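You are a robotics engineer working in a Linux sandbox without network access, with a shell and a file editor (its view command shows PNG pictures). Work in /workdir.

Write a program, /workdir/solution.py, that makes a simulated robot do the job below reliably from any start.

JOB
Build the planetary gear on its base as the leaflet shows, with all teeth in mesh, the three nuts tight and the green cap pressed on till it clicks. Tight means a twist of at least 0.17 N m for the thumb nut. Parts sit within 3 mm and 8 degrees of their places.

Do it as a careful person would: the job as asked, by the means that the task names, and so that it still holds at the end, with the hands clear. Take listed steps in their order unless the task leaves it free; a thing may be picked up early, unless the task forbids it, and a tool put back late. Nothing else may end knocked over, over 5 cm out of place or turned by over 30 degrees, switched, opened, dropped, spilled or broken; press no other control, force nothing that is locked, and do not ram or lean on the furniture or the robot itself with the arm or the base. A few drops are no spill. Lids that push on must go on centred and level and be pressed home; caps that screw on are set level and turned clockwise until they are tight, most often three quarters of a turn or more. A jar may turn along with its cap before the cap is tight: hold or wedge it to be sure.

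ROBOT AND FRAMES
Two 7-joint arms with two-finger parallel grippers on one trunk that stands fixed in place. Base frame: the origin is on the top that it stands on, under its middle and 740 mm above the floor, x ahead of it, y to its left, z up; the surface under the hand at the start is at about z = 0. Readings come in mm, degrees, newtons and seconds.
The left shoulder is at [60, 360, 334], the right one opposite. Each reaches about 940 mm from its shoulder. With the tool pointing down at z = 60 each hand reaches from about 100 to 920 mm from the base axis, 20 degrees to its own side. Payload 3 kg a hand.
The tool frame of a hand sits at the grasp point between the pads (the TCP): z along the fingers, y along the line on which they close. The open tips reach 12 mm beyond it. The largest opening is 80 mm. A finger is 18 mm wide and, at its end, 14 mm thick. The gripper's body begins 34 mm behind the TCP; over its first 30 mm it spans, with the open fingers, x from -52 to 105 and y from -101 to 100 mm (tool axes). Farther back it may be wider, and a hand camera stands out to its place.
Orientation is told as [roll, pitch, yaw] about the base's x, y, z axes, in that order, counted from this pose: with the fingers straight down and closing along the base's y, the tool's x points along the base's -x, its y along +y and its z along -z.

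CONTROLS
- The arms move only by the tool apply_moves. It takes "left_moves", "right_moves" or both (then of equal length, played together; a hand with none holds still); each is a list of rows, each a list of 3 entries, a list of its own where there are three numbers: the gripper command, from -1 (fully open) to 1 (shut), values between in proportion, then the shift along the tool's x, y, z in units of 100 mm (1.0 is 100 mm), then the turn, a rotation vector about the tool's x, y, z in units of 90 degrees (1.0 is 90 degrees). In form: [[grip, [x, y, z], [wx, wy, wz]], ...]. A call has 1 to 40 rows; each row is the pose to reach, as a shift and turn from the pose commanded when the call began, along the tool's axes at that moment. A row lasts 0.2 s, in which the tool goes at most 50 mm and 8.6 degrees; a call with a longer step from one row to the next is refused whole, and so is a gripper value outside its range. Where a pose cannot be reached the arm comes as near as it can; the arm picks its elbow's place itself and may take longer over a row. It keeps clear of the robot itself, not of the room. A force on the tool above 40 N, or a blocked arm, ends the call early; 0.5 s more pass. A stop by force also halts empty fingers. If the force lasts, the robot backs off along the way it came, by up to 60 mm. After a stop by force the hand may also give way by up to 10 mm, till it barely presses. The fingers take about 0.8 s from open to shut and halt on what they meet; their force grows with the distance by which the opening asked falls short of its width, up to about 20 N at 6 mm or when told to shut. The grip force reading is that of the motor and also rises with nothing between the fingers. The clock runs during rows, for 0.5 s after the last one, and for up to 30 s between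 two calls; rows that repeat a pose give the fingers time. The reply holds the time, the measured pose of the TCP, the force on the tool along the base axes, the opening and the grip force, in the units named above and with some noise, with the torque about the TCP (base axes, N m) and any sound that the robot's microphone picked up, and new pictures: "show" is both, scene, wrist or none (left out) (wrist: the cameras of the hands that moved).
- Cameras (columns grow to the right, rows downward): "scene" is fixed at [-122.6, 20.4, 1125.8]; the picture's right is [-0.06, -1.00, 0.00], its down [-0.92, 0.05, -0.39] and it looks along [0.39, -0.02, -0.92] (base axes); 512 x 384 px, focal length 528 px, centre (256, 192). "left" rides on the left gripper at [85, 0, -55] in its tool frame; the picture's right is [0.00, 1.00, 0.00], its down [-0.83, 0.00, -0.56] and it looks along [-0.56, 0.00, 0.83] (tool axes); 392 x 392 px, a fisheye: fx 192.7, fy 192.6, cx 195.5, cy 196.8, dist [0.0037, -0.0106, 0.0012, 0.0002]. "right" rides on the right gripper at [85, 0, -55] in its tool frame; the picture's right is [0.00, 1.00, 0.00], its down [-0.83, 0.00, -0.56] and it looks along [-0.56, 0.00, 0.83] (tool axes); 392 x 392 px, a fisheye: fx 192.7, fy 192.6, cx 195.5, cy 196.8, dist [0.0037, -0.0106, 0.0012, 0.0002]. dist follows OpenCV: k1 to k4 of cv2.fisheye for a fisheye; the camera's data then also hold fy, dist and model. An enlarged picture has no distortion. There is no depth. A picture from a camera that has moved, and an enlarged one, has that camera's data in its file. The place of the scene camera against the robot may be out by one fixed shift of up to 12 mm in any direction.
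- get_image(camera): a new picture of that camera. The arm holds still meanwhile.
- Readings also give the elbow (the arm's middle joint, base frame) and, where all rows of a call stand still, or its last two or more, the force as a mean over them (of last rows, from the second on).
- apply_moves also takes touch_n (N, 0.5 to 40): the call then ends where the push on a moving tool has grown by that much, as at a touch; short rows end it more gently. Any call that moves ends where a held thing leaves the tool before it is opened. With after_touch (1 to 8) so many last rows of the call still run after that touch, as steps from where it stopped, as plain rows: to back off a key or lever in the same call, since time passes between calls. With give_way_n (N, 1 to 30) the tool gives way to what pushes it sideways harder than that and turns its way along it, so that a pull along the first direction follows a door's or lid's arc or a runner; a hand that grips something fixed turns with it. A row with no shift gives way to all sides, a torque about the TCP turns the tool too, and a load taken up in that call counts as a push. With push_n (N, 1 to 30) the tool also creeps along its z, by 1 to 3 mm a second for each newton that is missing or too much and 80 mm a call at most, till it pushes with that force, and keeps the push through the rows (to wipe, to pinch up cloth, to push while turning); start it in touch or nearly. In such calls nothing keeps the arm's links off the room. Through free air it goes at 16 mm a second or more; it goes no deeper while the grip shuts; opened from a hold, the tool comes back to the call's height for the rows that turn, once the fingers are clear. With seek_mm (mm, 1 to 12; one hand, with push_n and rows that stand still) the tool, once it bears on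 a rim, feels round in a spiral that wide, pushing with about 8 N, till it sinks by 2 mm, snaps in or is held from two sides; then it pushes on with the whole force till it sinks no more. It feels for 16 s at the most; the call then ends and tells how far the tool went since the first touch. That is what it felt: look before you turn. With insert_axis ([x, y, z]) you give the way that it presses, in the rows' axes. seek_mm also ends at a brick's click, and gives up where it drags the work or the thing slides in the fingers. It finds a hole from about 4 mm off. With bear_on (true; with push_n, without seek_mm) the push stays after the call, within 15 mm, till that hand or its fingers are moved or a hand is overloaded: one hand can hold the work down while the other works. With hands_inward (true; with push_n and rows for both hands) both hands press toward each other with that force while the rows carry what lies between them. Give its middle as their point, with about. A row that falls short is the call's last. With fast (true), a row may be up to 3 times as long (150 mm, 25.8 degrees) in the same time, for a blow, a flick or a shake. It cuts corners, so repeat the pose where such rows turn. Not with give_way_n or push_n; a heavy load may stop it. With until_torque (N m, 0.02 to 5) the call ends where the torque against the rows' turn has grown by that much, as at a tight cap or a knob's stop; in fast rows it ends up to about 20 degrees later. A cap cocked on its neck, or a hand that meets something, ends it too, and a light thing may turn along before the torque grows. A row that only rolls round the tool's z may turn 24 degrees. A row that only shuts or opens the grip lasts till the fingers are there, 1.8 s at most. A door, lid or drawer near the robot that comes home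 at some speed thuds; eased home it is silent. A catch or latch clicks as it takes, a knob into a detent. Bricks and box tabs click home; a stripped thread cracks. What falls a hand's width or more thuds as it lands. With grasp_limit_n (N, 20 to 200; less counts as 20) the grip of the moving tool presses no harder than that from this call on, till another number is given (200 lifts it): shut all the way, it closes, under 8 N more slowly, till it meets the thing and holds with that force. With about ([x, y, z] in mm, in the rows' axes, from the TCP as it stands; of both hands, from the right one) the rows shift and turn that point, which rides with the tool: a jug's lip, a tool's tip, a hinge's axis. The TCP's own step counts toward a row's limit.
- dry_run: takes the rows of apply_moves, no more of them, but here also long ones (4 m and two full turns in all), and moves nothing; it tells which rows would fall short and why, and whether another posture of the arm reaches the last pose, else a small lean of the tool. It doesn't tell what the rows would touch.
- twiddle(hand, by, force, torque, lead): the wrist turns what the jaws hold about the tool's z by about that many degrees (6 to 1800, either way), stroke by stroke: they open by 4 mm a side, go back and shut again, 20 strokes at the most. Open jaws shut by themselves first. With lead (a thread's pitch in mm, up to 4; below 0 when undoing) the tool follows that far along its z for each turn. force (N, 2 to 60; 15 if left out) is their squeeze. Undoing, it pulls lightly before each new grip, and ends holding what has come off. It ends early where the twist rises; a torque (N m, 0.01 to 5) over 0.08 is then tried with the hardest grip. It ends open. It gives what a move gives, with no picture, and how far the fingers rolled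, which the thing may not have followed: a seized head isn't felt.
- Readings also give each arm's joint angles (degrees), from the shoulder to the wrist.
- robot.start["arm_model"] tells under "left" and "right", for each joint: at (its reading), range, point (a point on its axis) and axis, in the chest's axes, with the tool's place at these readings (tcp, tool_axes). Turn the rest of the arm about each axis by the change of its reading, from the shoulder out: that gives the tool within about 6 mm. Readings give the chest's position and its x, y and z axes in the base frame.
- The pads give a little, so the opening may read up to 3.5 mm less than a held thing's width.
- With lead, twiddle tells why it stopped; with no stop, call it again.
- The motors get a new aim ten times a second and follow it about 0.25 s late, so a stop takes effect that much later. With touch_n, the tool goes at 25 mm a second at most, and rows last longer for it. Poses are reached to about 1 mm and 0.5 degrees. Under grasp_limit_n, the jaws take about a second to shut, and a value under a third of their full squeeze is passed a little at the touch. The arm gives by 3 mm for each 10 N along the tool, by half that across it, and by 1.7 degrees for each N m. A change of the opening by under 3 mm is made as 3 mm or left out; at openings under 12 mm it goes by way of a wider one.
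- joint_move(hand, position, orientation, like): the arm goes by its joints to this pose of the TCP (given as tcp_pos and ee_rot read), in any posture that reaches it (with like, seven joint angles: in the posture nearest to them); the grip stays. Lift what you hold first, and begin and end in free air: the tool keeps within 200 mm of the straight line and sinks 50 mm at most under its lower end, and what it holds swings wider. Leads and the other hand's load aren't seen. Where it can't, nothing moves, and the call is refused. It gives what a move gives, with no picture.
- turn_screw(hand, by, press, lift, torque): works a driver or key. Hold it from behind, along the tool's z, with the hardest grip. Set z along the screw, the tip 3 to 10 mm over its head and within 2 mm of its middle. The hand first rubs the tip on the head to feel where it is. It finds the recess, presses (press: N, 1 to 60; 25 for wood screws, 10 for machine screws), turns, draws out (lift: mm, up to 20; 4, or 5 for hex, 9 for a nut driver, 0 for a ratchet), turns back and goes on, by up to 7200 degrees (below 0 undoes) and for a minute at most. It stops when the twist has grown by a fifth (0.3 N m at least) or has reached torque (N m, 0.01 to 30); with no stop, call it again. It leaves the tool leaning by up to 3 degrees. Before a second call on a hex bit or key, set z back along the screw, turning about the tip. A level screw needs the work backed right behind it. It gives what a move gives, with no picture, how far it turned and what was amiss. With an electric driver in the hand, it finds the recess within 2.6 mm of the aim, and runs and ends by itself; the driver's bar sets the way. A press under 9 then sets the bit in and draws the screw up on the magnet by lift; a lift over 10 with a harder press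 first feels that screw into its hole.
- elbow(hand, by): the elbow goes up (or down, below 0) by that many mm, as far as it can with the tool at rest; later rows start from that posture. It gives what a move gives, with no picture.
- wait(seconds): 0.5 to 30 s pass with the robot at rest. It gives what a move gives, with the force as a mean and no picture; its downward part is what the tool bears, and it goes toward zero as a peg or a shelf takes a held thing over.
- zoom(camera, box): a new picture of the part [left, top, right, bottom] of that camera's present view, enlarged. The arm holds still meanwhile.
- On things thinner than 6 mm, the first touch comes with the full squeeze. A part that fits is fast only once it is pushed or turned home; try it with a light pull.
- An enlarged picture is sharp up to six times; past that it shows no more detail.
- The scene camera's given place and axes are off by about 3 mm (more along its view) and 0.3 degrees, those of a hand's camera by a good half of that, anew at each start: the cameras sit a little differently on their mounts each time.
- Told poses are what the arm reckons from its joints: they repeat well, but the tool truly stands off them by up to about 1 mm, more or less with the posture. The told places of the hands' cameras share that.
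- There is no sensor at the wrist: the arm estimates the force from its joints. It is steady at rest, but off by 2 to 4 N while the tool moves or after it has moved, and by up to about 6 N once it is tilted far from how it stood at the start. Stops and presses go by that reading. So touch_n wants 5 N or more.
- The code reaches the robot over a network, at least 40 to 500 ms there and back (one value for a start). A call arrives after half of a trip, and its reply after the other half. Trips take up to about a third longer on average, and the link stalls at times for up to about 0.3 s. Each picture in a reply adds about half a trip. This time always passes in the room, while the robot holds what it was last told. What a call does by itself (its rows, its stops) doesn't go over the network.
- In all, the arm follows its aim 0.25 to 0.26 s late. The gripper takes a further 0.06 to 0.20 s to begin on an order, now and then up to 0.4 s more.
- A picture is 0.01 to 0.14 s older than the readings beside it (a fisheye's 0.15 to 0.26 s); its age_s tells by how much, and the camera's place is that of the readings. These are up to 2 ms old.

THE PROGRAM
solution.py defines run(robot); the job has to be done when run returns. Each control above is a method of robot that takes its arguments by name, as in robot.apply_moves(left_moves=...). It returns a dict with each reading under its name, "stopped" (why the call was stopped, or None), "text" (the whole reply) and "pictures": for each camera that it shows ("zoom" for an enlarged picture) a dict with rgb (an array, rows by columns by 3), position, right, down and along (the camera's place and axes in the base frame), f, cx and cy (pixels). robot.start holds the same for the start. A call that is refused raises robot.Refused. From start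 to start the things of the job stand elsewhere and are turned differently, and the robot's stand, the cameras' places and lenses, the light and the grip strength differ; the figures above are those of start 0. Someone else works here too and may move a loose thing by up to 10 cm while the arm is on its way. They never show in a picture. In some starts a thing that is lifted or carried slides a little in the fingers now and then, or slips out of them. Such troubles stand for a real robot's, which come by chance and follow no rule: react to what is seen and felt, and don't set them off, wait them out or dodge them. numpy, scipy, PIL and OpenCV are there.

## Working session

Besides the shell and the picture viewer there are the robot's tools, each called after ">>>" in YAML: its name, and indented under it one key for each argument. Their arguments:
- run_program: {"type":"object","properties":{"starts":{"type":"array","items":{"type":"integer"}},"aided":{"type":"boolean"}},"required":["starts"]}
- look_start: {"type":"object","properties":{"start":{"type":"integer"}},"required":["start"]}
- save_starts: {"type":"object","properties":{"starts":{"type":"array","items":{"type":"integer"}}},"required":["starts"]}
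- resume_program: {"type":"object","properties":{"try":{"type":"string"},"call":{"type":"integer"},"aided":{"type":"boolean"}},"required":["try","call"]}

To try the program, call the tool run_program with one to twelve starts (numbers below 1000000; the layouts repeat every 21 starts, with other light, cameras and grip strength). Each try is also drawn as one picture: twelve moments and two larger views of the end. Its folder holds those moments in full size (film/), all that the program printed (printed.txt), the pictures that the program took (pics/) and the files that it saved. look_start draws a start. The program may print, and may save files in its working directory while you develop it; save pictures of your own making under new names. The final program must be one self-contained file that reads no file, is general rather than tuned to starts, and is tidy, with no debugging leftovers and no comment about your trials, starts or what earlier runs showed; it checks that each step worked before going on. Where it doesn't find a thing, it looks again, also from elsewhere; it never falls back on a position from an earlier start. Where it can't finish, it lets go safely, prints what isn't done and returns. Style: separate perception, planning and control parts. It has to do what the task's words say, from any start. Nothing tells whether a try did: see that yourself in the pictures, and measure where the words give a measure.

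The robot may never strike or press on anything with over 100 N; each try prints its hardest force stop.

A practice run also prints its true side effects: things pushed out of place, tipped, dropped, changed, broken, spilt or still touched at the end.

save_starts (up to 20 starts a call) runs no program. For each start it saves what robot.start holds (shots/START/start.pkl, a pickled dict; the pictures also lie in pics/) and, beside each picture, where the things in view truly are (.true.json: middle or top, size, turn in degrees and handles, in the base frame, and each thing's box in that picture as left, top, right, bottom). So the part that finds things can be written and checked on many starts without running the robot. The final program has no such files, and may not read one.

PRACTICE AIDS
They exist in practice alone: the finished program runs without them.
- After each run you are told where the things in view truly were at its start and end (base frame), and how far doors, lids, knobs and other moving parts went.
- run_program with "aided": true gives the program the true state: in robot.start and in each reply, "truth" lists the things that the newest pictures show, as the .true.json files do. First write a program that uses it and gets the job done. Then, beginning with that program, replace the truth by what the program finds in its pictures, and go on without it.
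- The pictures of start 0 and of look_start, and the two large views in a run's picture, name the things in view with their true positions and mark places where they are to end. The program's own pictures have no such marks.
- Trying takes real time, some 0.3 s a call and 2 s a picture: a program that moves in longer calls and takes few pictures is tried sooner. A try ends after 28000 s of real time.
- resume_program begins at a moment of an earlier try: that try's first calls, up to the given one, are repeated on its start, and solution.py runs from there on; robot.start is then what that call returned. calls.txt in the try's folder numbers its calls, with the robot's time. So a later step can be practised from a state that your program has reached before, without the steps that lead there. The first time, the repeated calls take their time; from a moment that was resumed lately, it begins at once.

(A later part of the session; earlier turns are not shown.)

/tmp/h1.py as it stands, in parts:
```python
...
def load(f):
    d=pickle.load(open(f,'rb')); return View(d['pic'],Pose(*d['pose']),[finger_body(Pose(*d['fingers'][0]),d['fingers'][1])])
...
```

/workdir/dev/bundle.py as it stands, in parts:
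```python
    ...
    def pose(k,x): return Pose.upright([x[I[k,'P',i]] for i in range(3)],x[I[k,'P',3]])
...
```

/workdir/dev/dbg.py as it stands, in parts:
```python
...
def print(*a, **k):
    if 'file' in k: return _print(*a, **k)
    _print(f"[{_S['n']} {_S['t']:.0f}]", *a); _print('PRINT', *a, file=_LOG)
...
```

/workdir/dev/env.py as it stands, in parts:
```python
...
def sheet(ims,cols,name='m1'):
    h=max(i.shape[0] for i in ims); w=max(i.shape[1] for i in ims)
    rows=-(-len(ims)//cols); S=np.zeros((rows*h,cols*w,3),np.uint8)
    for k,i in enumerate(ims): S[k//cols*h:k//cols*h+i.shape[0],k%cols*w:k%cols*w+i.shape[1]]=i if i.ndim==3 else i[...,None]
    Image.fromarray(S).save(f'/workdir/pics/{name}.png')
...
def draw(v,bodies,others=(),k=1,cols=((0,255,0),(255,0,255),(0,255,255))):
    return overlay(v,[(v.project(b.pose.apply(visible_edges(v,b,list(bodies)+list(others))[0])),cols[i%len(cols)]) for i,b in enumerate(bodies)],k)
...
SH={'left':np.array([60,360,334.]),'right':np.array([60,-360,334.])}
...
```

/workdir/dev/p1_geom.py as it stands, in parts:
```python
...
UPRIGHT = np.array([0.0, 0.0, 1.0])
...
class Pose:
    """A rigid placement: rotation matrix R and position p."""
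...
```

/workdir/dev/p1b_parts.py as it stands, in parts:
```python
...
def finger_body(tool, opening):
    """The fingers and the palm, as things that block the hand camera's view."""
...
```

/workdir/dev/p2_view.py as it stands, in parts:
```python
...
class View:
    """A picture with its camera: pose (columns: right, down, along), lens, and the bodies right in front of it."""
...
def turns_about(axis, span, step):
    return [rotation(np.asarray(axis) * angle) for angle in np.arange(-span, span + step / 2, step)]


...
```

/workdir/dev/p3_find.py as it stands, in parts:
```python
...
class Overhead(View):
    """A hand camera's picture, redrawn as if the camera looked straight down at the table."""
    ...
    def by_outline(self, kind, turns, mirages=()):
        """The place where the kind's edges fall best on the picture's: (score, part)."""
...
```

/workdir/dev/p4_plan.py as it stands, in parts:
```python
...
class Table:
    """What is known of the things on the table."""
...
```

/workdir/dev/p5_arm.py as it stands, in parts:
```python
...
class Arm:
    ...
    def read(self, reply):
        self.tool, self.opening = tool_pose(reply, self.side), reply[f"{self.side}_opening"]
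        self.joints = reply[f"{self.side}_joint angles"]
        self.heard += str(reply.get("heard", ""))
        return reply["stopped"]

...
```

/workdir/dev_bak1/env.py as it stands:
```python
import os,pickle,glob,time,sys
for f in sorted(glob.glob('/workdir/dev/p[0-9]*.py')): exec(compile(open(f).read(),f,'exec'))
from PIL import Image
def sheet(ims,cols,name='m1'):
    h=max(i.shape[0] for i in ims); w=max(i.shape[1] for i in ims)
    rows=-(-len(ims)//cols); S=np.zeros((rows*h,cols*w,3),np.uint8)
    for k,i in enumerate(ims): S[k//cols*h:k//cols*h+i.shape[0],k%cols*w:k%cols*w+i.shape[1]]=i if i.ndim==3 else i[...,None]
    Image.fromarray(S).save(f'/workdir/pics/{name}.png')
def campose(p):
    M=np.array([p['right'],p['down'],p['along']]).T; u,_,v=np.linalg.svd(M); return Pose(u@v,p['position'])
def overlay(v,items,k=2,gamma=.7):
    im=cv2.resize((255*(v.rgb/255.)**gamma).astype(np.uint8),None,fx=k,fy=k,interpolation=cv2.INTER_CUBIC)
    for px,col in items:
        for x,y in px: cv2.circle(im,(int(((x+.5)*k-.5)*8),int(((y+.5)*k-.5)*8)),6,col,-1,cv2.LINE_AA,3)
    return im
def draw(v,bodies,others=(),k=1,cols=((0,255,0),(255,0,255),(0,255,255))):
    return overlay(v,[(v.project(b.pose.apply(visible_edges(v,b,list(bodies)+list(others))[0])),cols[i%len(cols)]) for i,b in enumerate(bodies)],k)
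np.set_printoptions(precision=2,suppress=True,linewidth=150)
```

>>> run_program:
  starts: [211,212,215,217,221,222,224,226,227,229,214,218]
  aided: true

```text
start 211: the program ran to its end; ended at 49 s after 12 calls; force stops 1, the hardest at 40 N; side effects: none; picture: runs/020_start211/film.png
truly, at the start (base frame, mm): bronze bush middle [462.0, 324.0, 5.0], turned -89.0 degrees; planet carrier middle [383.0, 204.0, 11.0], turned -83.0 degrees; ring gear middle [212.0, 130.0, 13.0], turned -103.0 degrees; planet gear middle [171.0, 306.0, 9.0], turned -78.0 degrees; planet gear middle [319.0, 330.0, 9.0], turned -74.0 degrees; planet gear middle [342.0, 458.0, 9.0], turned -118.0 degrees; sun gear middle [382.0, 289.0, 12.0], turned -91.0 degrees; planet carrier middle [408.0, -183.0, 11.0], turned -120.0 degrees; ring gear middle [256.0, -193.0, 13.0], turned -98.0 degrees; planet gear middle [204.0, -377.0, 9.0], turned -120.0 degrees; planet gear middle [337.0, -343.0, 9.0], turned -73.0 degrees; planet gear middle [291.0, -442.0, 9.0], turned -101.0 degrees; sun gear middle [387.0, -431.0, 12.0], turned -64.0 degrees; top bridge middle [515.0, -338.0, 8.0], turned -99.0 degrees; white handwheel middle [552.0, 286.0, 14.0], turned -87.0 degrees; thumb nut middle [382.0, 102.0, 7.0], turned -74.0 degrees
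truly, at the end (base frame, mm): bronze bush middle [462.0, 324.0, 5.0], turned -89.0 degrees; planet carrier middle [383.0, 204.0, 11.0], turned -83.0 degrees; ring gear middle [212.0, 130.0, 13.0], turned -103.0 degrees; planet gear middle [171.0, 306.0, 9.0], turned -78.0 degrees; planet gear middle [319.0, 330.0, 9.0], turned -74.0 degrees; planet gear middle [342.0, 458.0, 9.0], turned -118.0 degrees; sun gear middle [382.0, 289.0, 12.0], turned -91.0 degrees; planet carrier middle [408.0, -183.0, 11.0], turned -120.0 degrees; ring gear middle [256.0, -193.0, 13.0], turned -98.0 degrees; planet gear middle [204.0, -377.0, 9.0], turned -120.0 degrees; planet gear middle [337.0, -343.0, 9.0], turned -73.0 degrees; planet gear middle [291.0, -442.0, 9.0], turned -101.0 degrees; sun gear middle [387.0, -431.0, 12.0], turned -64.0 degrees; top bridge middle [515.0, -338.0, 8.0], turned -99.0 degrees; white handwheel middle [552.0, 286.0, 14.0], turned -87.0 degrees; thumb nut middle [382.0, 102.0, 7.0], turned -74.0 degrees
[12 48] Not done: stopped because the right arm was stopped: stopped in row 12 (right hand): the force on the tool passed its limit at 40 N (the readings are from after the stop); the commanded pose is now the measured one; not built in: bush, carrier 1, ring 1, planet 1a, planet 1b, planet 1c, sun 1, carrier 2, ring 2, planet 2a, planet 2b, planet 2c, sun 2, bridge, nut a, nut b, nut c, wheel, cap.

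start 212: the simulator could not run this start; take another

start 215: the program ran to its end; ended at 1328 s after 667 calls; force stops 0; side effects: none; picture: runs/020_start215/film.png
truly, at the start (base frame, mm): bronze bush middle [486.0, 258.0, 5.0], turned -100.0 degrees; planet carrier middle [393.0, 203.0, 11.0], turned -96.0 degrees; ring gear middle [206.0, 99.0, 13.0], turned -61.0 degrees; planet gear middle [174.0, 280.0, 9.0], turned -73.0 degrees; planet gear middle [343.0, 350.0, 9.0], turned -107.0 degrees; planet gear middle [153.0, 437.0, 9.0], turned -120.0 degrees; sun gear middle [303.0, 272.0, 12.0], turned -117.0 degrees; planet carrier middle [394.0, -189.0, 11.0], turned -79.0 degrees; ring gear middle [236.0, -151.0, 13.0], turned -92.0 degrees; planet gear middle [175.0, -306.0, 9.0], turned -75.0 degrees; planet gear middle [222.0, -390.0, 9.0], turned -103.0 degrees; planet gear middle [303.0, -350.0, 9.0], turned -62.0 degrees; sun gear middle [417.0, -472.0, 12.0], turned -90.0 degrees; top bridge middle [467.0, -346.0, 8.0], turned -89.0 degrees; white handwheel middle [520.0, 369.0, 14.0], turned -111.0 degrees; thumb nut middle [409.0, -15.0, 7.0], turned -55.0 degrees
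truly, at the end (base frame, mm): bronze bush middle [295.0, -10.0, 19.0], turned -80.0 degrees; planet carrier middle [287.0, -10.0, 59.0], turned -90.0 degrees; ring gear middle [304.0, -10.0, 27.0], turned -90.0 degrees; planet gear middle [313.0, 21.0, 63.0], turned -44.0 degrees; planet gear middle [260.0, -10.0, 63.0], turned -165.0 degrees; sun gear middle [295.0, -10.0, 66.0], turned -150.0 degrees; planet carrier middle [287.0, -10.0, 34.0], turned -89.0 degrees; ring gear middle [291.0, -2.0, 51.0], turned 30.0 degrees; planet gear middle [313.0, -41.0, 63.0], turned -105.0 degrees; planet gear middle [260.0, -10.0, 38.0], turned -106.0 degrees; planet gear middle [314.0, -41.0, 38.0], turned -44.0 degrees; sun gear middle [295.0, -10.0, 41.0], turned -90.0 degrees; top bridge middle [314.0, -10.0, 72.0], turned -90.0 degrees; white handwheel middle [520.0, 369.0, 14.0], turned -111.0 degrees; thumb nut middle [409.0, -15.0, 7.0], turned -55.0 degrees; thumb nut middle [369.0, -10.0, 86.0], turned -106.0 degrees
[47 79] Trouble: the fingers missed the carrier.
[159 280] Trouble: dropped for practice.
[487 815] Trouble: dropped for practice.
[612 1159] Trouble: no nut is within reach.
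[617 1174] Trouble: no nut is within reach.
[621 1186] Trouble: no nut is within reach.
[625 1198] Trouble: no nut is within reach.
[629 1210] Trouble: no nut is within reach.
[633 1222] Trouble: no nut is within reach.
[637 1234] Trouble: no nut is within reach.
[641 1246] Trouble: no nut is within reach.
[645 1258] Trouble: no nut is within reach.
[649 1270] Trouble: no nut is within reach.
[653 1279] Trouble: no nut is within reach.
[657 1290] Trouble: no nut is within reach.
[661 1300] Trouble: no nut is within reach.
[665 1311] Trouble: no nut is within reach.
[667 1328] Not done: stopped because no nut is within reach; not built in: nut b, wheel, cap.

start 217: the program ran to its end; ended at 1385 s after 703 calls; force stops 0; side effects: none; picture: runs/020_start217/film.png
truly, at the start (base frame, mm): bronze bush middle [577.0, 231.0, 5.0], turned -98.0 degrees; planet carrier middle [328.0, 208.0, 11.0], turned -77.0 degrees; ring gear middle [185.0, 201.0, 13.0], turned -87.0 degrees; planet gear middle [245.0, 346.0, 9.0], turned -55.0 degrees; planet gear middle [335.0, 306.0, 9.0], turned -58.0 degrees; planet gear middle [330.0, 438.0, 9.0], turned -117.0 degrees; sun gear middle [498.0, 280.0, 12.0], turned -109.0 degrees; planet carrier middle [400.0, -107.0, 11.0], turned -75.0 degrees; ring gear middle [216.0, -124.0, 13.0], turned -108.0 degrees; planet gear middle [240.0, -335.0, 9.0], turned -128.0 degrees; planet gear middle [343.0, -292.0, 9.0], turned -68.0 degrees; planet gear middle [402.0, -459.0, 9.0], turned -94.0 degrees; sun gear middle [320.0, -509.0, 12.0], turned -101.0 degrees; top bridge middle [472.0, -336.0, 8.0], turned -89.0 degrees; white handwheel middle [485.0, 362.0, 14.0], turned -102.0 degrees; thumb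 nut middle [426.0, 75.0, 7.0], turned -71.0 degrees
truly, at the end (base frame, mm): planet carrier middle [300.0, -17.0, 34.0], turned 30.0 degrees; ring gear middle [304.0, -10.0, 51.0], turned -90.0 degrees; planet gear middle [314.0, -42.0, 63.0], turned -46.0 degrees; planet gear middle [314.0, 21.0, 63.0], turned -134.0 degrees; planet carrier middle [287.0, -11.0, 59.0], turned -90.0 degrees; ring gear middle [304.0, -9.0, 26.0], turned -90.0 degrees; planet gear middle [260.0, -10.0, 63.0], turned -104.0 degrees; planet gear middle [259.0, -10.0, 38.0], turned -48.0 degrees; planet gear middle [313.0, -41.0, 38.0], turned -73.0 degrees; sun gear middle [296.0, -10.0, 66.0], turned -31.0 degrees; top bridge middle [314.0, -10.0, 72.0], turned -90.0 degrees; white handwheel middle [296.0, -11.0, 87.0], turned -90.0 degrees; thumb nut middle [258.0, 54.0, 86.0], turned -152.0 degrees; thumb nut middle [369.0, -10.0, 86.0], turned -165.0 degrees; thumb nut middle [258.0, -74.0, 86.0], turned -106.0 degrees; green centre cap middle [296.0, -11.0, 104.0], turned -96.0 degrees
[417 694] Trouble: dropped for practice.
[448 774] Trouble: dropped for practice.
[657 1298] Trouble: dropped for practice.
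[703 1385] The gear is built.

start 221: the program ran to its end; ended at 1480 s after 688 calls; force stops 0; side effects: none; picture: runs/020_start221/film.png
truly, at the start (base frame, mm): bronze bush middle [556.0, 154.0, 5.0], turned -71.0 degrees; planet carrier middle [390.0, 85.0, 11.0], turned -81.0 degrees; ring gear middle [234.0, 103.0, 13.0], turned -110.0 degrees; planet gear middle [209.0, 239.0, 9.0], turned -71.0 degrees; planet gear middle [325.0, 240.0, 9.0], turned -71.0 degrees; planet gear middle [301.0, 346.0, 9.0], turned -119.0 degrees; sun gear middle [426.0, 217.0, 12.0], turned -101.0 degrees; planet carrier middle [410.0, -217.0, 11.0], turned -90.0 degrees; ring gear middle [255.0, -322.0, 13.0], turned -89.0 degrees; planet gear middle [282.0, -464.0, 9.0], turned -64.0 degrees; planet gear middle [243.0, -533.0, 9.0], turned -89.0 degrees; sun gear middle [399.0, -568.0, 12.0], turned -69.0 degrees; top bridge middle [459.0, -446.0, 8.0], turned -92.0 degrees; white handwheel middle [500.0, 248.0, 14.0], turned -79.0 degrees; thumb nut middle [430.0, -75.0, 7.0], turned -96.0 degrees; thumb nut middle [393.0, 309.0, 7.0], turned -100.0 degrees
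truly, at the end (base frame, mm): ring gear middle [304.0, -110.0, 26.0], turned -90.0 degrees; planet gear middle [260.0, -110.0, 63.0], turned -75.0 degrees; planet gear middle [313.0, -79.0, 38.0], turned -73.0 degrees; planet gear middle [313.0, -80.0, 63.0], turned -135.0 degrees; sun gear middle [295.0, -111.0, 66.0], turned -90.0 degrees; planet carrier middle [286.0, -111.0, 59.0], turned -90.0 degrees; ring gear middle [304.0, -111.0, 51.0], turned -90.0 degrees; planet gear middle [313.0, -142.0, 63.0], turned -46.0 degrees; planet gear middle [313.0, -142.0, 38.0], turned -75.0 degrees; planet gear middle [260.0, -111.0, 38.0], turned -45.0 degrees; sun gear middle [295.0, -111.0, 41.0], turned -30.0 degrees; top bridge middle [313.0, -110.0, 72.0], turned -90.0 degrees; white handwheel middle [295.0, -110.0, 87.0], turned -90.0 degrees; thumb nut middle [258.0, -174.0, 86.0], turned -102.0 degrees; thumb nut middle [258.0, -46.0, 86.0], turned -164.0 degrees; thumb nut middle [369.0, -110.0, 86.0], turned -99.0 degrees
[269 499] Trouble: something lies where the ring was to be put down.
[632 1364] Trouble: the wheel does not lie as it did.
[688 1479] The gear is built.

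start 222: the simulator could not run this start; take another

start 224: the simulator could not run this start; take another

start 226: the program ran to its end; ended at 1612 s after 824 calls; force stops 0; side effects: none; picture: runs/020_start226/film.png
truly, at the start (base frame, mm): bronze bush middle [501.0, 291.0, 5.0], turned -114.0 degrees; planet carrier middle [350.0, 194.0, 11.0], turned -103.0 degrees; ring gear middle [210.0, 102.0, 13.0], turned -89.0 degrees; planet gear middle [182.0, 352.0, 9.0], turned -63.0 degrees; planet gear middle [204.0, 223.0, 9.0], turned -80.0 degrees; planet gear middle [328.0, 352.0, 9.0], turned -111.0 degrees; sun gear middle [410.0, 298.0, 12.0], turned -94.0 degrees; planet carrier middle [433.0, -83.0, 11.0], turned -79.0 degrees; ring gear middle [255.0, -233.0, 13.0], turned -80.0 degrees; planet gear middle [128.0, -256.0, 9.0], turned -107.0 degrees; planet gear middle [376.0, -395.0, 9.0], turned -110.0 degrees; planet gear middle [212.0, -368.0, 9.0], turned -83.0 degrees; sun gear middle [375.0, -481.0, 12.0], turned -97.0 degrees; top bridge middle [541.0, -285.0, 8.0], turned -92.0 degrees; white handwheel middle [523.0, 368.0, 14.0], turned -91.0 degrees; thumb nut middle [442.0, 108.0, 7.0], turned -91.0 degrees
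truly, at the end (base frame, mm): ring gear middle [291.0, -18.0, 26.0], turned 150.0 degrees; planet gear middle [260.0, -10.0, 63.0], turned -75.0 degrees; planet gear middle [314.0, -41.0, 38.0], turned -75.0 degrees; sun gear middle [295.0, -9.0, 66.0], turned -89.0 degrees; ring gear middle [304.0, -10.0, 51.0], turned -90.0 degrees; planet gear middle [314.0, 22.0, 63.0], turned -165.0 degrees; planet gear middle [259.0, -10.0, 38.0], turned -104.0 degrees; planet gear middle [314.0, -41.0, 63.0], turned -76.0 degrees; sun gear middle [296.0, -10.0, 41.0], turned -89.0 degrees; top bridge middle [314.0, -10.0, 72.0], turned -90.0 degrees; white handwheel middle [295.0, -9.0, 87.0], turned -89.0 degrees; thumb nut middle [258.0, 54.0, 86.0], turned -149.0 degrees; thumb nut middle [369.0, -10.0, 86.0], turned -150.0 degrees; thumb nut middle [258.0, -74.0, 86.0], turned -113.0 degrees; green centre cap middle [302.0, 94.0, 11.0], turned -70.0 degrees; tall black workpiece middle [335.0, 795.0, 19.0], turned 90.0 degrees
[112 198] Trouble: the planet does not lie as it did.
[145 268] Trouble: dropped for practice.
[210 385] Trouble: dropped for practice.
[425 723] Trouble: dropped for practice.
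[523 891] Trouble: dropped for practice.
[583 1022] Trouble: dropped for practice.
[762 1455] Trouble: dropped for practice.
[780 1491] Trouble: no cap is within reach.
[785 1504] Trouble: no cap is within reach.
[789 1514] Trouble: no cap is within reach.
[793 1524] Trouble: no cap is within reach.
[797 1534] Trouble: no cap is within reach.
[801 1544] Trouble: no cap is within reach.
[805 1554] Trouble: no cap is within reach.
[809 1564] Trouble: no cap is within reach.
[813 1573] Trouble: no cap is within reach.
[817 1584] Trouble: no cap is within reach.
[821 1594] Trouble: no cap is within reach.
[824 1612] Not done: stopped because no cap is within reach; not built in: cap.

start 227: the program ran to its end; ended at 1117 s after 646 calls; force stops 0; side effects: none; picture: runs/020_start227/film.png
truly, at the start (base frame, mm): bronze bush middle [343.0, 272.0, 5.0], turned -93.0 degrees; planet carrier middle [322.0, 119.0, 11.0], turned -83.0 degrees; ring gear middle [145.0, 196.0, 13.0], turned -103.0 degrees; planet gear middle [196.0, 338.0, 9.0], turned -72.0 degrees; planet gear middle [284.0, 301.0, 9.0], turned -95.0 degrees; planet gear middle [179.0, 422.0, 9.0], turned -77.0 degrees; sun gear middle [415.0, 292.0, 12.0], turned -112.0 degrees; planet carrier middle [414.0, -115.0, 11.0], turned -95.0 degrees; ring gear middle [258.0, -185.0, 13.0], turned -73.0 degrees; planet gear middle [212.0, -353.0, 9.0], turned -91.0 degrees; planet gear middle [302.0, -357.0, 9.0], turned -78.0 degrees; sun gear middle [448.0, -475.0, 12.0], turned -79.0 degrees; top bridge middle [458.0, -338.0, 8.0], turned -84.0 degrees; white handwheel middle [575.0, 316.0, 14.0], turned -124.0 degrees; thumb nut middle [406.0, 174.0, 7.0], turned -77.0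 degrees; thumb nut middle [469.0, 360.0, 7.0], turned -107.0 degrees
truly, at the end (base frame, mm): bronze bush middle [295.0, -10.0, 18.0], turned -93.0 degrees; planet carrier middle [286.0, -10.0, 34.0], turned -91.0 degrees; ring gear middle [303.0, -10.0, 51.0], turned -90.0 degrees; planet gear middle [260.0, -10.0, 63.0], turned -75.0 degrees; planet gear middle [313.0, 22.0, 38.0], turned -105.0 degrees; planet gear middle [313.0, 21.0, 63.0], turned -104.0 degrees; sun gear middle [295.0, -10.0, 41.0], turned -150.0 degrees; planet carrier middle [287.0, -10.0, 59.0], turned -90.0 degrees; ring gear middle [303.0, -9.0, 26.0], turned -90.0 degrees; planet gear middle [313.0, -42.0, 63.0], turned -106.0 degrees; planet gear middle [259.0, -10.0, 38.0], turned -76.0 degrees; planet gear middle [312.0, -41.0, 38.0], turned -46.0 degrees; sun gear middle [295.0, -11.0, 66.0], turned -90.0 degrees; top bridge middle [313.0, -10.0, 72.0], turned -90.0 degrees; white handwheel middle [295.0, -10.0, 87.0], turned -150.0 degrees; thumb nut middle [369.0, -10.0, 86.0], turned -112.0 degrees
[646 1117] The gear is built.

start 229: the program ran to its end; ended at 1015 s after 549 calls; force stops 0; side effects: none; picture: runs/020_start229/film.png
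truly, at the start (base frame, mm): bronze bush middle [462.0, 321.0, 5.0], turned -82.0 degrees; planet carrier middle [406.0, 210.0, 11.0], turned -95.0 degrees; ring gear middle [241.0, 209.0, 13.0], turned -72.0 degrees; planet gear middle [253.0, 351.0, 9.0], turned -108.0 degrees; planet gear middle [320.0, 340.0, 9.0], turned -90.0 degrees; planet gear middle [182.0, 399.0, 9.0], turned -74.0 degrees; sun gear middle [377.0, 317.0, 12.0], turned -87.0 degrees; planet carrier middle [342.0, -176.0, 11.0], turned -57.0 degrees; ring gear middle [172.0, -105.0, 13.0], turned -101.0 degrees; planet gear middle [224.0, -259.0, 9.0], turned -73.0 degrees; planet gear middle [327.0, -285.0, 9.0], turned -84.0 degrees; planet gear middle [290.0, -397.0, 9.0], turned -128.0 degrees; sun gear middle [420.0, -470.0, 12.0], turned -123.0 degrees; top bridge middle [532.0, -343.0, 8.0], turned -85.0 degrees; white handwheel middle [576.0, 290.0, 14.0], turned -79.0 degrees; thumb nut middle [433.0, 107.0, 7.0], turned -79.0 degrees
truly, at the end (base frame, mm): bronze bush middle [295.0, -10.0, 19.0], turned -82.0 degrees; planet carrier middle [449.0, 171.0, 11.0], turned -96.0 degrees; ring gear middle [304.0, -10.0, 27.0], turned -90.0 degrees; planet gear middle [253.0, 351.0, 9.0], turned -108.0 degrees; planet gear middle [314.0, 21.0, 38.0], turned -104.0 degrees; planet gear middle [182.0, 399.0, 9.0], turned -74.0 degrees; sun gear middle [377.0, 317.0, 12.0], turned -87.0 degrees; planet carrier middle [287.0, -10.0, 34.0], turned -91.0 degrees; ring gear middle [172.0, -105.0, 13.0], turned -101.0 degrees; planet gear middle [224.0, -259.0, 9.0], turned -73.0 degrees; planet gear middle [313.0, -41.0, 38.0], turned -76.0 degrees; planet gear middle [260.0, -9.0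, 38.0], turned -105.0 degrees; sun gear middle [343.0, -465.0, 13.0], turned 70.0 degrees; top bridge middle [532.0, -343.0, 8.0], turned -85.0 degrees; white handwheel middle [576.0, 290.0, 14.0], turned -79.0 degrees; thumb nut middle [433.0, 107.0, 7.0], turned -79.0 degrees
[40 68] Trouble: the carrier does not lie as it did.
[110 194] Trouble: dropped for practice.
[251 417] Trouble: dropped for practice.
[549 1014] Not done: stopped because no sun could be brought to the gear; not built in: sun 1, carrier 2, ring 2, planet 2a, planet 2b, planet 2c, sun 2, bridge, nut a, nut b, nut c, wheel, cap.

start 214: the program ran to its end; ended at 1697 s after 893 calls; force stops 0; side effects: none; picture: runs/020_start214/film.png
truly, at the start (base frame, mm): bronze bush middle [515.0, 205.0, 5.0], turned -120.0 degrees; planet carrier middle [363.0, 35.0, 11.0], turned -96.0 degrees; ring gear middle [200.0, 86.0, 13.0], turned -73.0 degrees; planet gear middle [155.0, 232.0, 9.0], turned -71.0 degrees; planet gear middle [313.0, 246.0, 9.0], turned -109.0 degrees; planet gear middle [275.0, 336.0, 9.0], turned -102.0 degrees; sun gear middle [450.0, 229.0, 12.0], turned -62.0 degrees; planet carrier middle [322.0, -265.0, 11.0], turned -112.0 degrees; ring gear middle [139.0, -188.0, 13.0], turned -60.0 degrees; planet gear middle [195.0, -448.0, 9.0], turned -95.0 degrees; planet gear middle [345.0, -420.0, 9.0], turned -86.0 degrees; planet gear middle [148.0, -558.0, 9.0], turned -94.0 degrees; sun gear middle [366.0, -554.0, 12.0], turned -67.0 degrees; top bridge middle [482.0, -415.0, 8.0], turned -81.0 degrees; white handwheel middle [377.0, 135.0, 14.0], turned -90.0 degrees; thumb nut middle [424.0, -70.0, 7.0], turned -78.0 degrees
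truly, at the end (base frame, mm): ring gear middle [304.0, -110.0, 26.0], turned -90.0 degrees; planet gear middle [259.0, -110.0, 63.0], turned -75.0 degrees; planet gear middle [314.0, -142.0, 38.0], turned -106.0 degrees; sun gear middle [295.0, -110.0, 66.0], turned -91.0 degrees; planet carrier middle [286.0, -111.0, 59.0], turned -91.0 degrees; ring gear middle [291.0, -102.0, 51.0], turned 30.0 degrees; planet gear middle [313.0, -79.0, 63.0], turned -76.0 degrees; planet gear middle [313.0, -79.0, 38.0], turned -74.0 degrees; planet gear middle [313.0, -142.0, 63.0], turned -45.0 degrees; top bridge middle [313.0, -110.0, 72.0], turned -90.0 degrees; white handwheel middle [295.0, -110.0, 87.0], turned -91.0 degrees; thumb nut middle [258.0, -174.0, 86.0], turned -25.0 degrees; thumb nut middle [258.0, -46.0, 86.0], turned -153.0 degrees; thumb nut middle [369.0, -110.0, 86.0], turned -107.0 degrees; green centre cap middle [295.0, -111.0, 104.0], turned -112.0 degrees
[26 60] Trouble: dropped for practice.
[242 370] Trouble: dropped for practice.
[271 433] Trouble: the fingers missed the planet.
[333 550] Trouble: dropped for practice.
[663 1174] Trouble: dropped for practice.
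[776 1478] Trouble: dropped for practice.
[833 1571] Trouble: dropped for practice.
[893 1697] The gear is built.

start 218: the program ran to its end; ended at 1391 s after 752 calls; force stops 1, the hardest at 40 N; side effects: none; picture: runs/020_start218/film.png
truly, at the start (base frame, mm): bronze bush middle [470.0, 121.0, 5.0], turned -100.0 degrees; planet carrier middle [381.0, 98.0, 11.0], turned -98.0 degrees; ring gear middle [150.0, 104.0, 13.0], turned -90.0 degrees; planet gear middle [284.0, 157.0, 9.0], turned -123.0 degrees; planet gear middle [314.0, 229.0, 9.0], turned -101.0 degrees; planet gear middle [287.0, 314.0, 9.0], turned -87.0 degrees; sun gear middle [381.0, 250.0, 12.0], turned -97.0 degrees; planet carrier middle [437.0, -250.0, 11.0], turned -80.0 degrees; ring gear middle [272.0, -340.0, 13.0], turned -85.0 degrees; planet gear middle [133.0, -447.0, 9.0], turned -76.0 degrees; planet gear middle [351.0, -470.0, 9.0], turned -84.0 degrees; planet gear middle [296.0, -580.0, 9.0], turned -84.0 degrees; sun gear middle [359.0, -532.0, 12.0], turned -99.0 degrees; top bridge middle [482.0, -431.0, 8.0], turned -91.0 degrees; white handwheel middle [459.0, 244.0, 14.0], turned -89.0 degrees; thumb nut middle [473.0, -134.0, 7.0], turned -87.0 degrees
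truly, at the end (base frame, mm): ring gear middle [290.0, -103.0, 26.0], turned 30.0 degrees; planet gear middle [259.0, -110.0, 38.0], turned -136.0 degrees; planet gear middle [312.0, -80.0, 63.0], turned -105.0 degrees; planet gear middle [259.0, -111.0, 63.0], turned -106.0 degrees; sun gear middle [295.0, -111.0, 66.0], turned -89.0 degrees; planet carrier middle [286.0, -111.0, 59.0], turned -90.0 degrees; ring gear middle [303.0, -110.0, 51.0], turned -90.0 degrees; planet gear middle [313.0, -142.0, 63.0], turned -46.0 degrees; planet gear middle [313.0, -141.0, 38.0], turned -75.0 degrees; sun gear middle [295.0, -111.0, 41.0], turned -90.0 degrees; top bridge middle [313.0, -110.0, 72.0], turned -90.0 degrees; white handwheel middle [295.0, -111.0, 87.0], turned -89.0 degrees; thumb nut middle [258.0, -46.0, 86.0], turned -103.0 degrees; thumb nut middle [258.0, -174.0, 86.0], turned -111.0 degrees; thumb nut middle [369.0, -110.0, 86.0], turned -113.0 degrees; green centre cap middle [295.0, -111.0, 104.0], turned -70.0 degrees
[72 122] Trouble: the left arm was stopped: stopped in row 5 (left hand): the held thing left the tool; the commanded pose is now the measured one.
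[204 340] Trouble: the right arm was stopped: stopped in row 8 (right hand): the held thing left the tool; the commanded pose is now the measured one.
[394 634] Trouble: the fingers missed the planet.
[507 814] Trouble: the right arm was stopped: stopped in row 7 (right hand): the held thing left the tool; the commanded pose is now the measured one.
[643 1163] Trouble: the left arm was stopped: stopped in row 8 (left hand): the held thing left the tool; the commanded pose is now the measured one.
[752 1391] The gear is built.
```

```bash
cd /workdir; cat runs/020_start211/log.txt | cut -c1-330; ls runs/020_start211 runs/020_start211/pics
```

```text
[0 0] MOUNT {'left': array([ 84.33,  -0.84, -52.15]), 'right': array([ 85.84,   1.01, -55.28])}
[0 0] DROP RATE 0.22
[1 3]   apply r 10  [430.0, -300.7, 329.9] [0.3, 20.1, 0.1] F [-1.8, 2.0, 2.6] T [-0.2, 0.01, 0.17] o 80.0 q [14, -18, -6, 135, 1, 82, 8]  
[2 6]   apply l 9  [430.2, 299.9, 330.5] [0.0, 19.8, 0.1] F [1.1, -0.2, 1.4] T [0.02, 0.04, 0.03] o 80.0 q [6, -18, 1, 135, 3, 82, 7]  
[3 6]   get_image {'camera': 'left'}
[4 6]   get_image {'camera': 'right'}
[5 21]   apply r 15  [343.5, -643.0, 299.9] [0.1, 0.0, -44.9] F [2.9, 2.8, 2.5] T [-0.34, 0.5, 0.04] o 80.0 q [-14, -27, -30, 148, -15, 57, 12]  
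[6 23]   joint r 0 {'hand': 'right', 'position': [342.842712474619, -642.842712474619, 300.0], 'orientation': [0.0, 0.0, -45.00000000000001], 'like': [-45.0, -20, 0, 145, 0, 55, 0]} [343.5, -643.1, 300.2] [0.2, 0.0, -44.9] F [0.3, 0.5, 2.0] T [-0.2, 0.28, 0.1] o 80.0 q [-44, -24, -1, 148, 0, 56, 0]  
[7 27]   apply l 19  [430.1, 808.0, 210.1] [0.0, 19.8, 0.1] F [1.0, -0.3, 1.8] T [0.05, -0.01, -0.05] o 80.0 q [-25, 23, -24, 107, -6, 65, -45]  
[8 27]   get_image {'camera': 'left'}
[9 40]   apply l 13  [342.7, 643.0, 299.7] [0.1, 0.0, 45.1] F [0.6, 1.4, -1.5] T [-0.13, 0.1, -0.09] o 80.0 q [-25, -25, -20, 148, -10, 56, 8]  
[10 42]   joint l 0 {'hand': 'left', 'position': [342.842712474619, 642.842712474619, 300.0], 'orientation': [0.0, 0.0, 45.00000000000001], 'like': [-45.0, -20, 0, 145, 0, 55, 0]} [342.9, 643.2, 300.4] [0.0, 0.0, 45.1] F [-0.1, 0.1, -0.5] T [-0.04, -0.05, -0.12] o 80.0 q [-44, -24, -1, 148, -1, 56, 1]  
[11 45]   apply r 40  [660.9, -425.7, 293.8] [-0.3, 7.0, -29.1] F [-0.5, 1.3, -0.2] T [-0.24, 0.15, 0.19] o 80.0 q [-22, 16, 16, 103, -2, 69, 24] stopped in row 12 (right hand): the force on the tool passed its limit at 40 N (the readings are from after the stop); the commanded pose is now the measured one stops so far: 1, the h
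[12 48]   apply r 13  [340.6, -642.2, 300.7] [0.1, 0.0, -45.4] F [2.4, 1.1, 1.9] T [-0.14, 0.47, 0.09] o 80.0 q [-40, -24, -4, 148, -2, 56, 2]  stops so far: 1, the hardest at 40 N
PRINT Not done: stopped because the right arm was stopped: stopped in row 12 (right hand): the force on the tool passed its limit at 40 N (the readings are from after the stop); the commanded pose is now the measured one; not built in: bush, carrier 1, ring 1, planet 1a, planet 1b, planet 1c, sun 1, carrier 2, ring 2, planet 2a,
runs/020_start211:
L0003_survey.jpg
L0003_survey.pkl
L0004_survey.jpg
L0004_survey.pkl
L0008_survey.jpg
L0008_survey.pkl
calls.txt
film
film.png
log.txt
pics
printed.txt
solution.py

runs/020_start211/pics:
000_left.json
000_left.png
000_right.json
000_right.png
000_scene.json
000_scene.png
004_left.json
004_left.png
005_right.json
005_right.png
011_left.json
011_left.png
```

View /workdir/runs/020_start211/film.png

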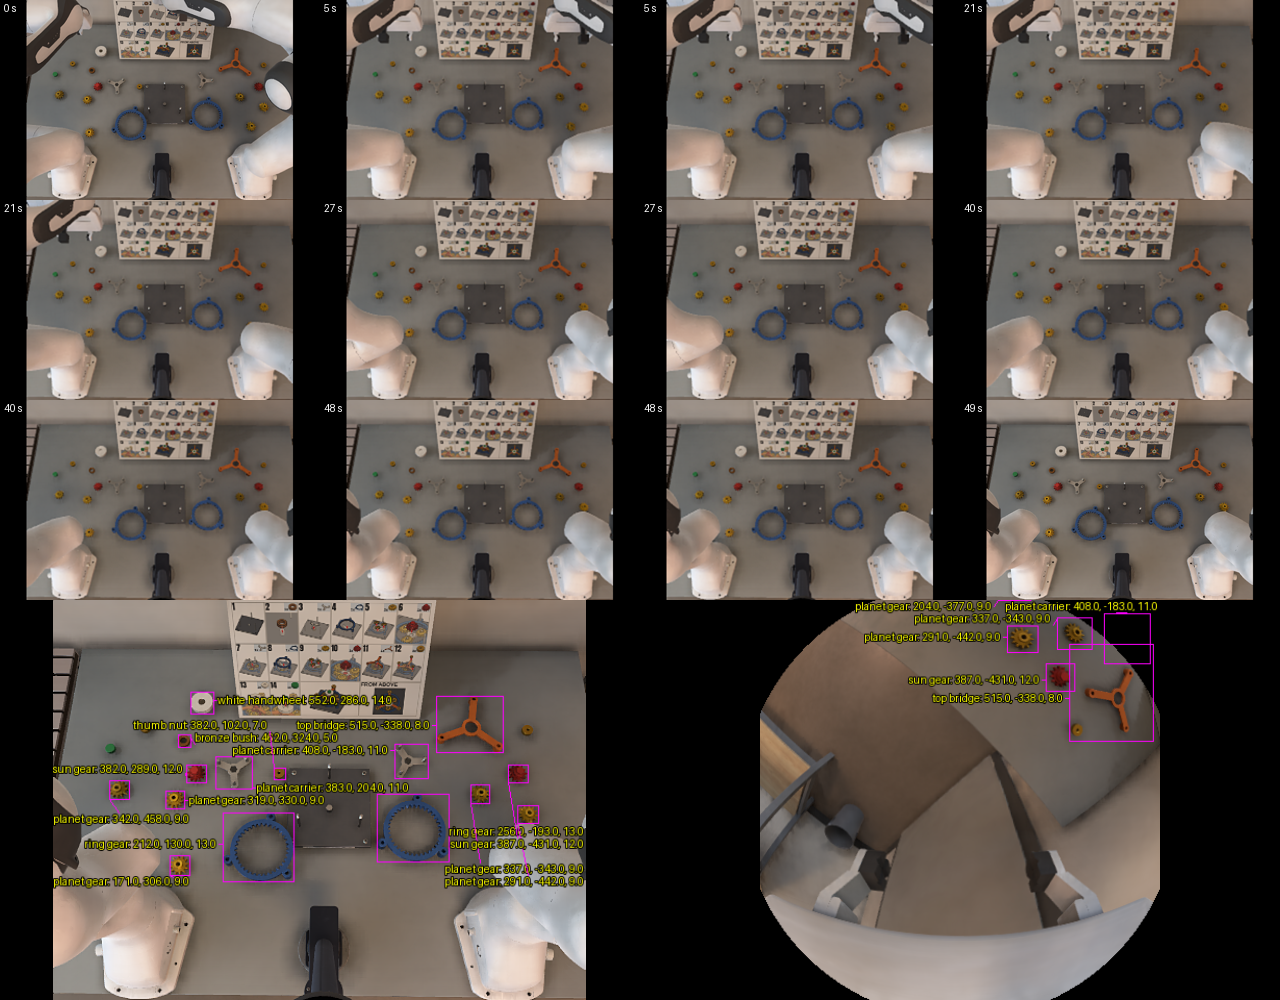

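```bash
cd /workdir/dev; cat > /tmp/t_b.py <<'E'
exec(open('/workdir/dev/env.py').read())
cols=Table(SH.values()).columns; ims=[]
for run in sorted(glob.glob('/workdir/runs/01[6-9]*')+glob.glob('/workdir/runs/02*')):
  tops=[];out=[]
  for f in sorted(glob.glob(run+'/L*_survey.pkl'))[:2]:
    d=pickle.load(open(f,'rb'))
    pic={k:v for k,v in d['pic'].items() if v is not None}
    top=Overhead(View(pic,Pose(*d['pose']),[finger_body(Pose(*d['fingers'][0]),d['fingers'][1])]),cols)
    s,b=top.by_outline("base", turns_about(UPRIGHT, 12, 3)); out.append(f'{s:.2f} {b.pose.p[:2].round()} {b.pose.yaw:.0f}')
    if '211' in run: ims.append(draw(top,[b],k=2))
  if out: print(run,out)
sheet(ims,1)
E
python3 /tmp/t_b.py
```

```text
/workdir/runs/016_start13 ['0.41 [293. -10.] 0', '0.51 [295.  -7.] 0']
/workdir/runs/016_start14 ['0.55 [295. -11.] 0', '0.49 [293.  -7.] 0']
/workdir/runs/017_start25 ['0.35 [289. 604.] -3', '0.58 [ 293. -108.] 0']
/workdir/runs/017_start29 ['0.36 [294. 605.] -2', '0.45 [ 293. -106.] 0']
/workdir/runs/017_start31 ['0.47 [295.  -8.] 0', '0.55 [297. -10.] 0']
/workdir/runs/017_start39 ['0.36 [282. 688.] 1', '0.45 [292.  -7.] 0']
/workdir/runs/018_start48 ['0.46 [294. -12.] 0', '0.51 [293.  -9.] 0']
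/workdir/runs/019_start105 ['0.37 [288. 686.] -1', '0.46 [295. -10.] 0']
/workdir/runs/019_start108 ['0.50 [293. -12.] 0', '0.42 [293.  -9.] 0']
/workdir/runs/019_start114 ['0.43 [294.  90.] 0', '0.42 [293.  92.] 0']
/workdir/runs/019_start120 ['0.41 [289. 689.] -2', '0.52 [294.  -8.] 0']
/workdir/runs/020_start211 ['0.38 [293. 688.] -2', '0.36 [294.  -7.] 0']
/workdir/runs/020_start214 ['0.38 [290. 603.] -4', '0.54 [ 293. -107.] 0']
/workdir/runs/020_start215 ['0.36 [288. 686.] -1', '0.57 [295.  -9.] 0']
/workdir/runs/020_start217 ['0.44 [297.  -8.] 0', '0.49 [295.  -9.] 0']
/workdir/runs/020_start218 ['0.38 [293. 606.] 2', '0.58 [ 293. -110.] 0']
/workdir/runs/020_start221 ['0.41 [286. 605.] -1', '0.51 [ 295. -108.] 0']
/workdir/runs/020_start226 ['0.35 [288. 687.] -3', '0.43 [295.  -8.] 0']
/workdir/runs/020_start227 ['0.38 [288. 689.] -2', '0.40 [293.  -5.] 0']
/workdir/runs/020_start229 ['0.38 [281. 690.] -2', '0.45 [293.  -8.] 0']
```

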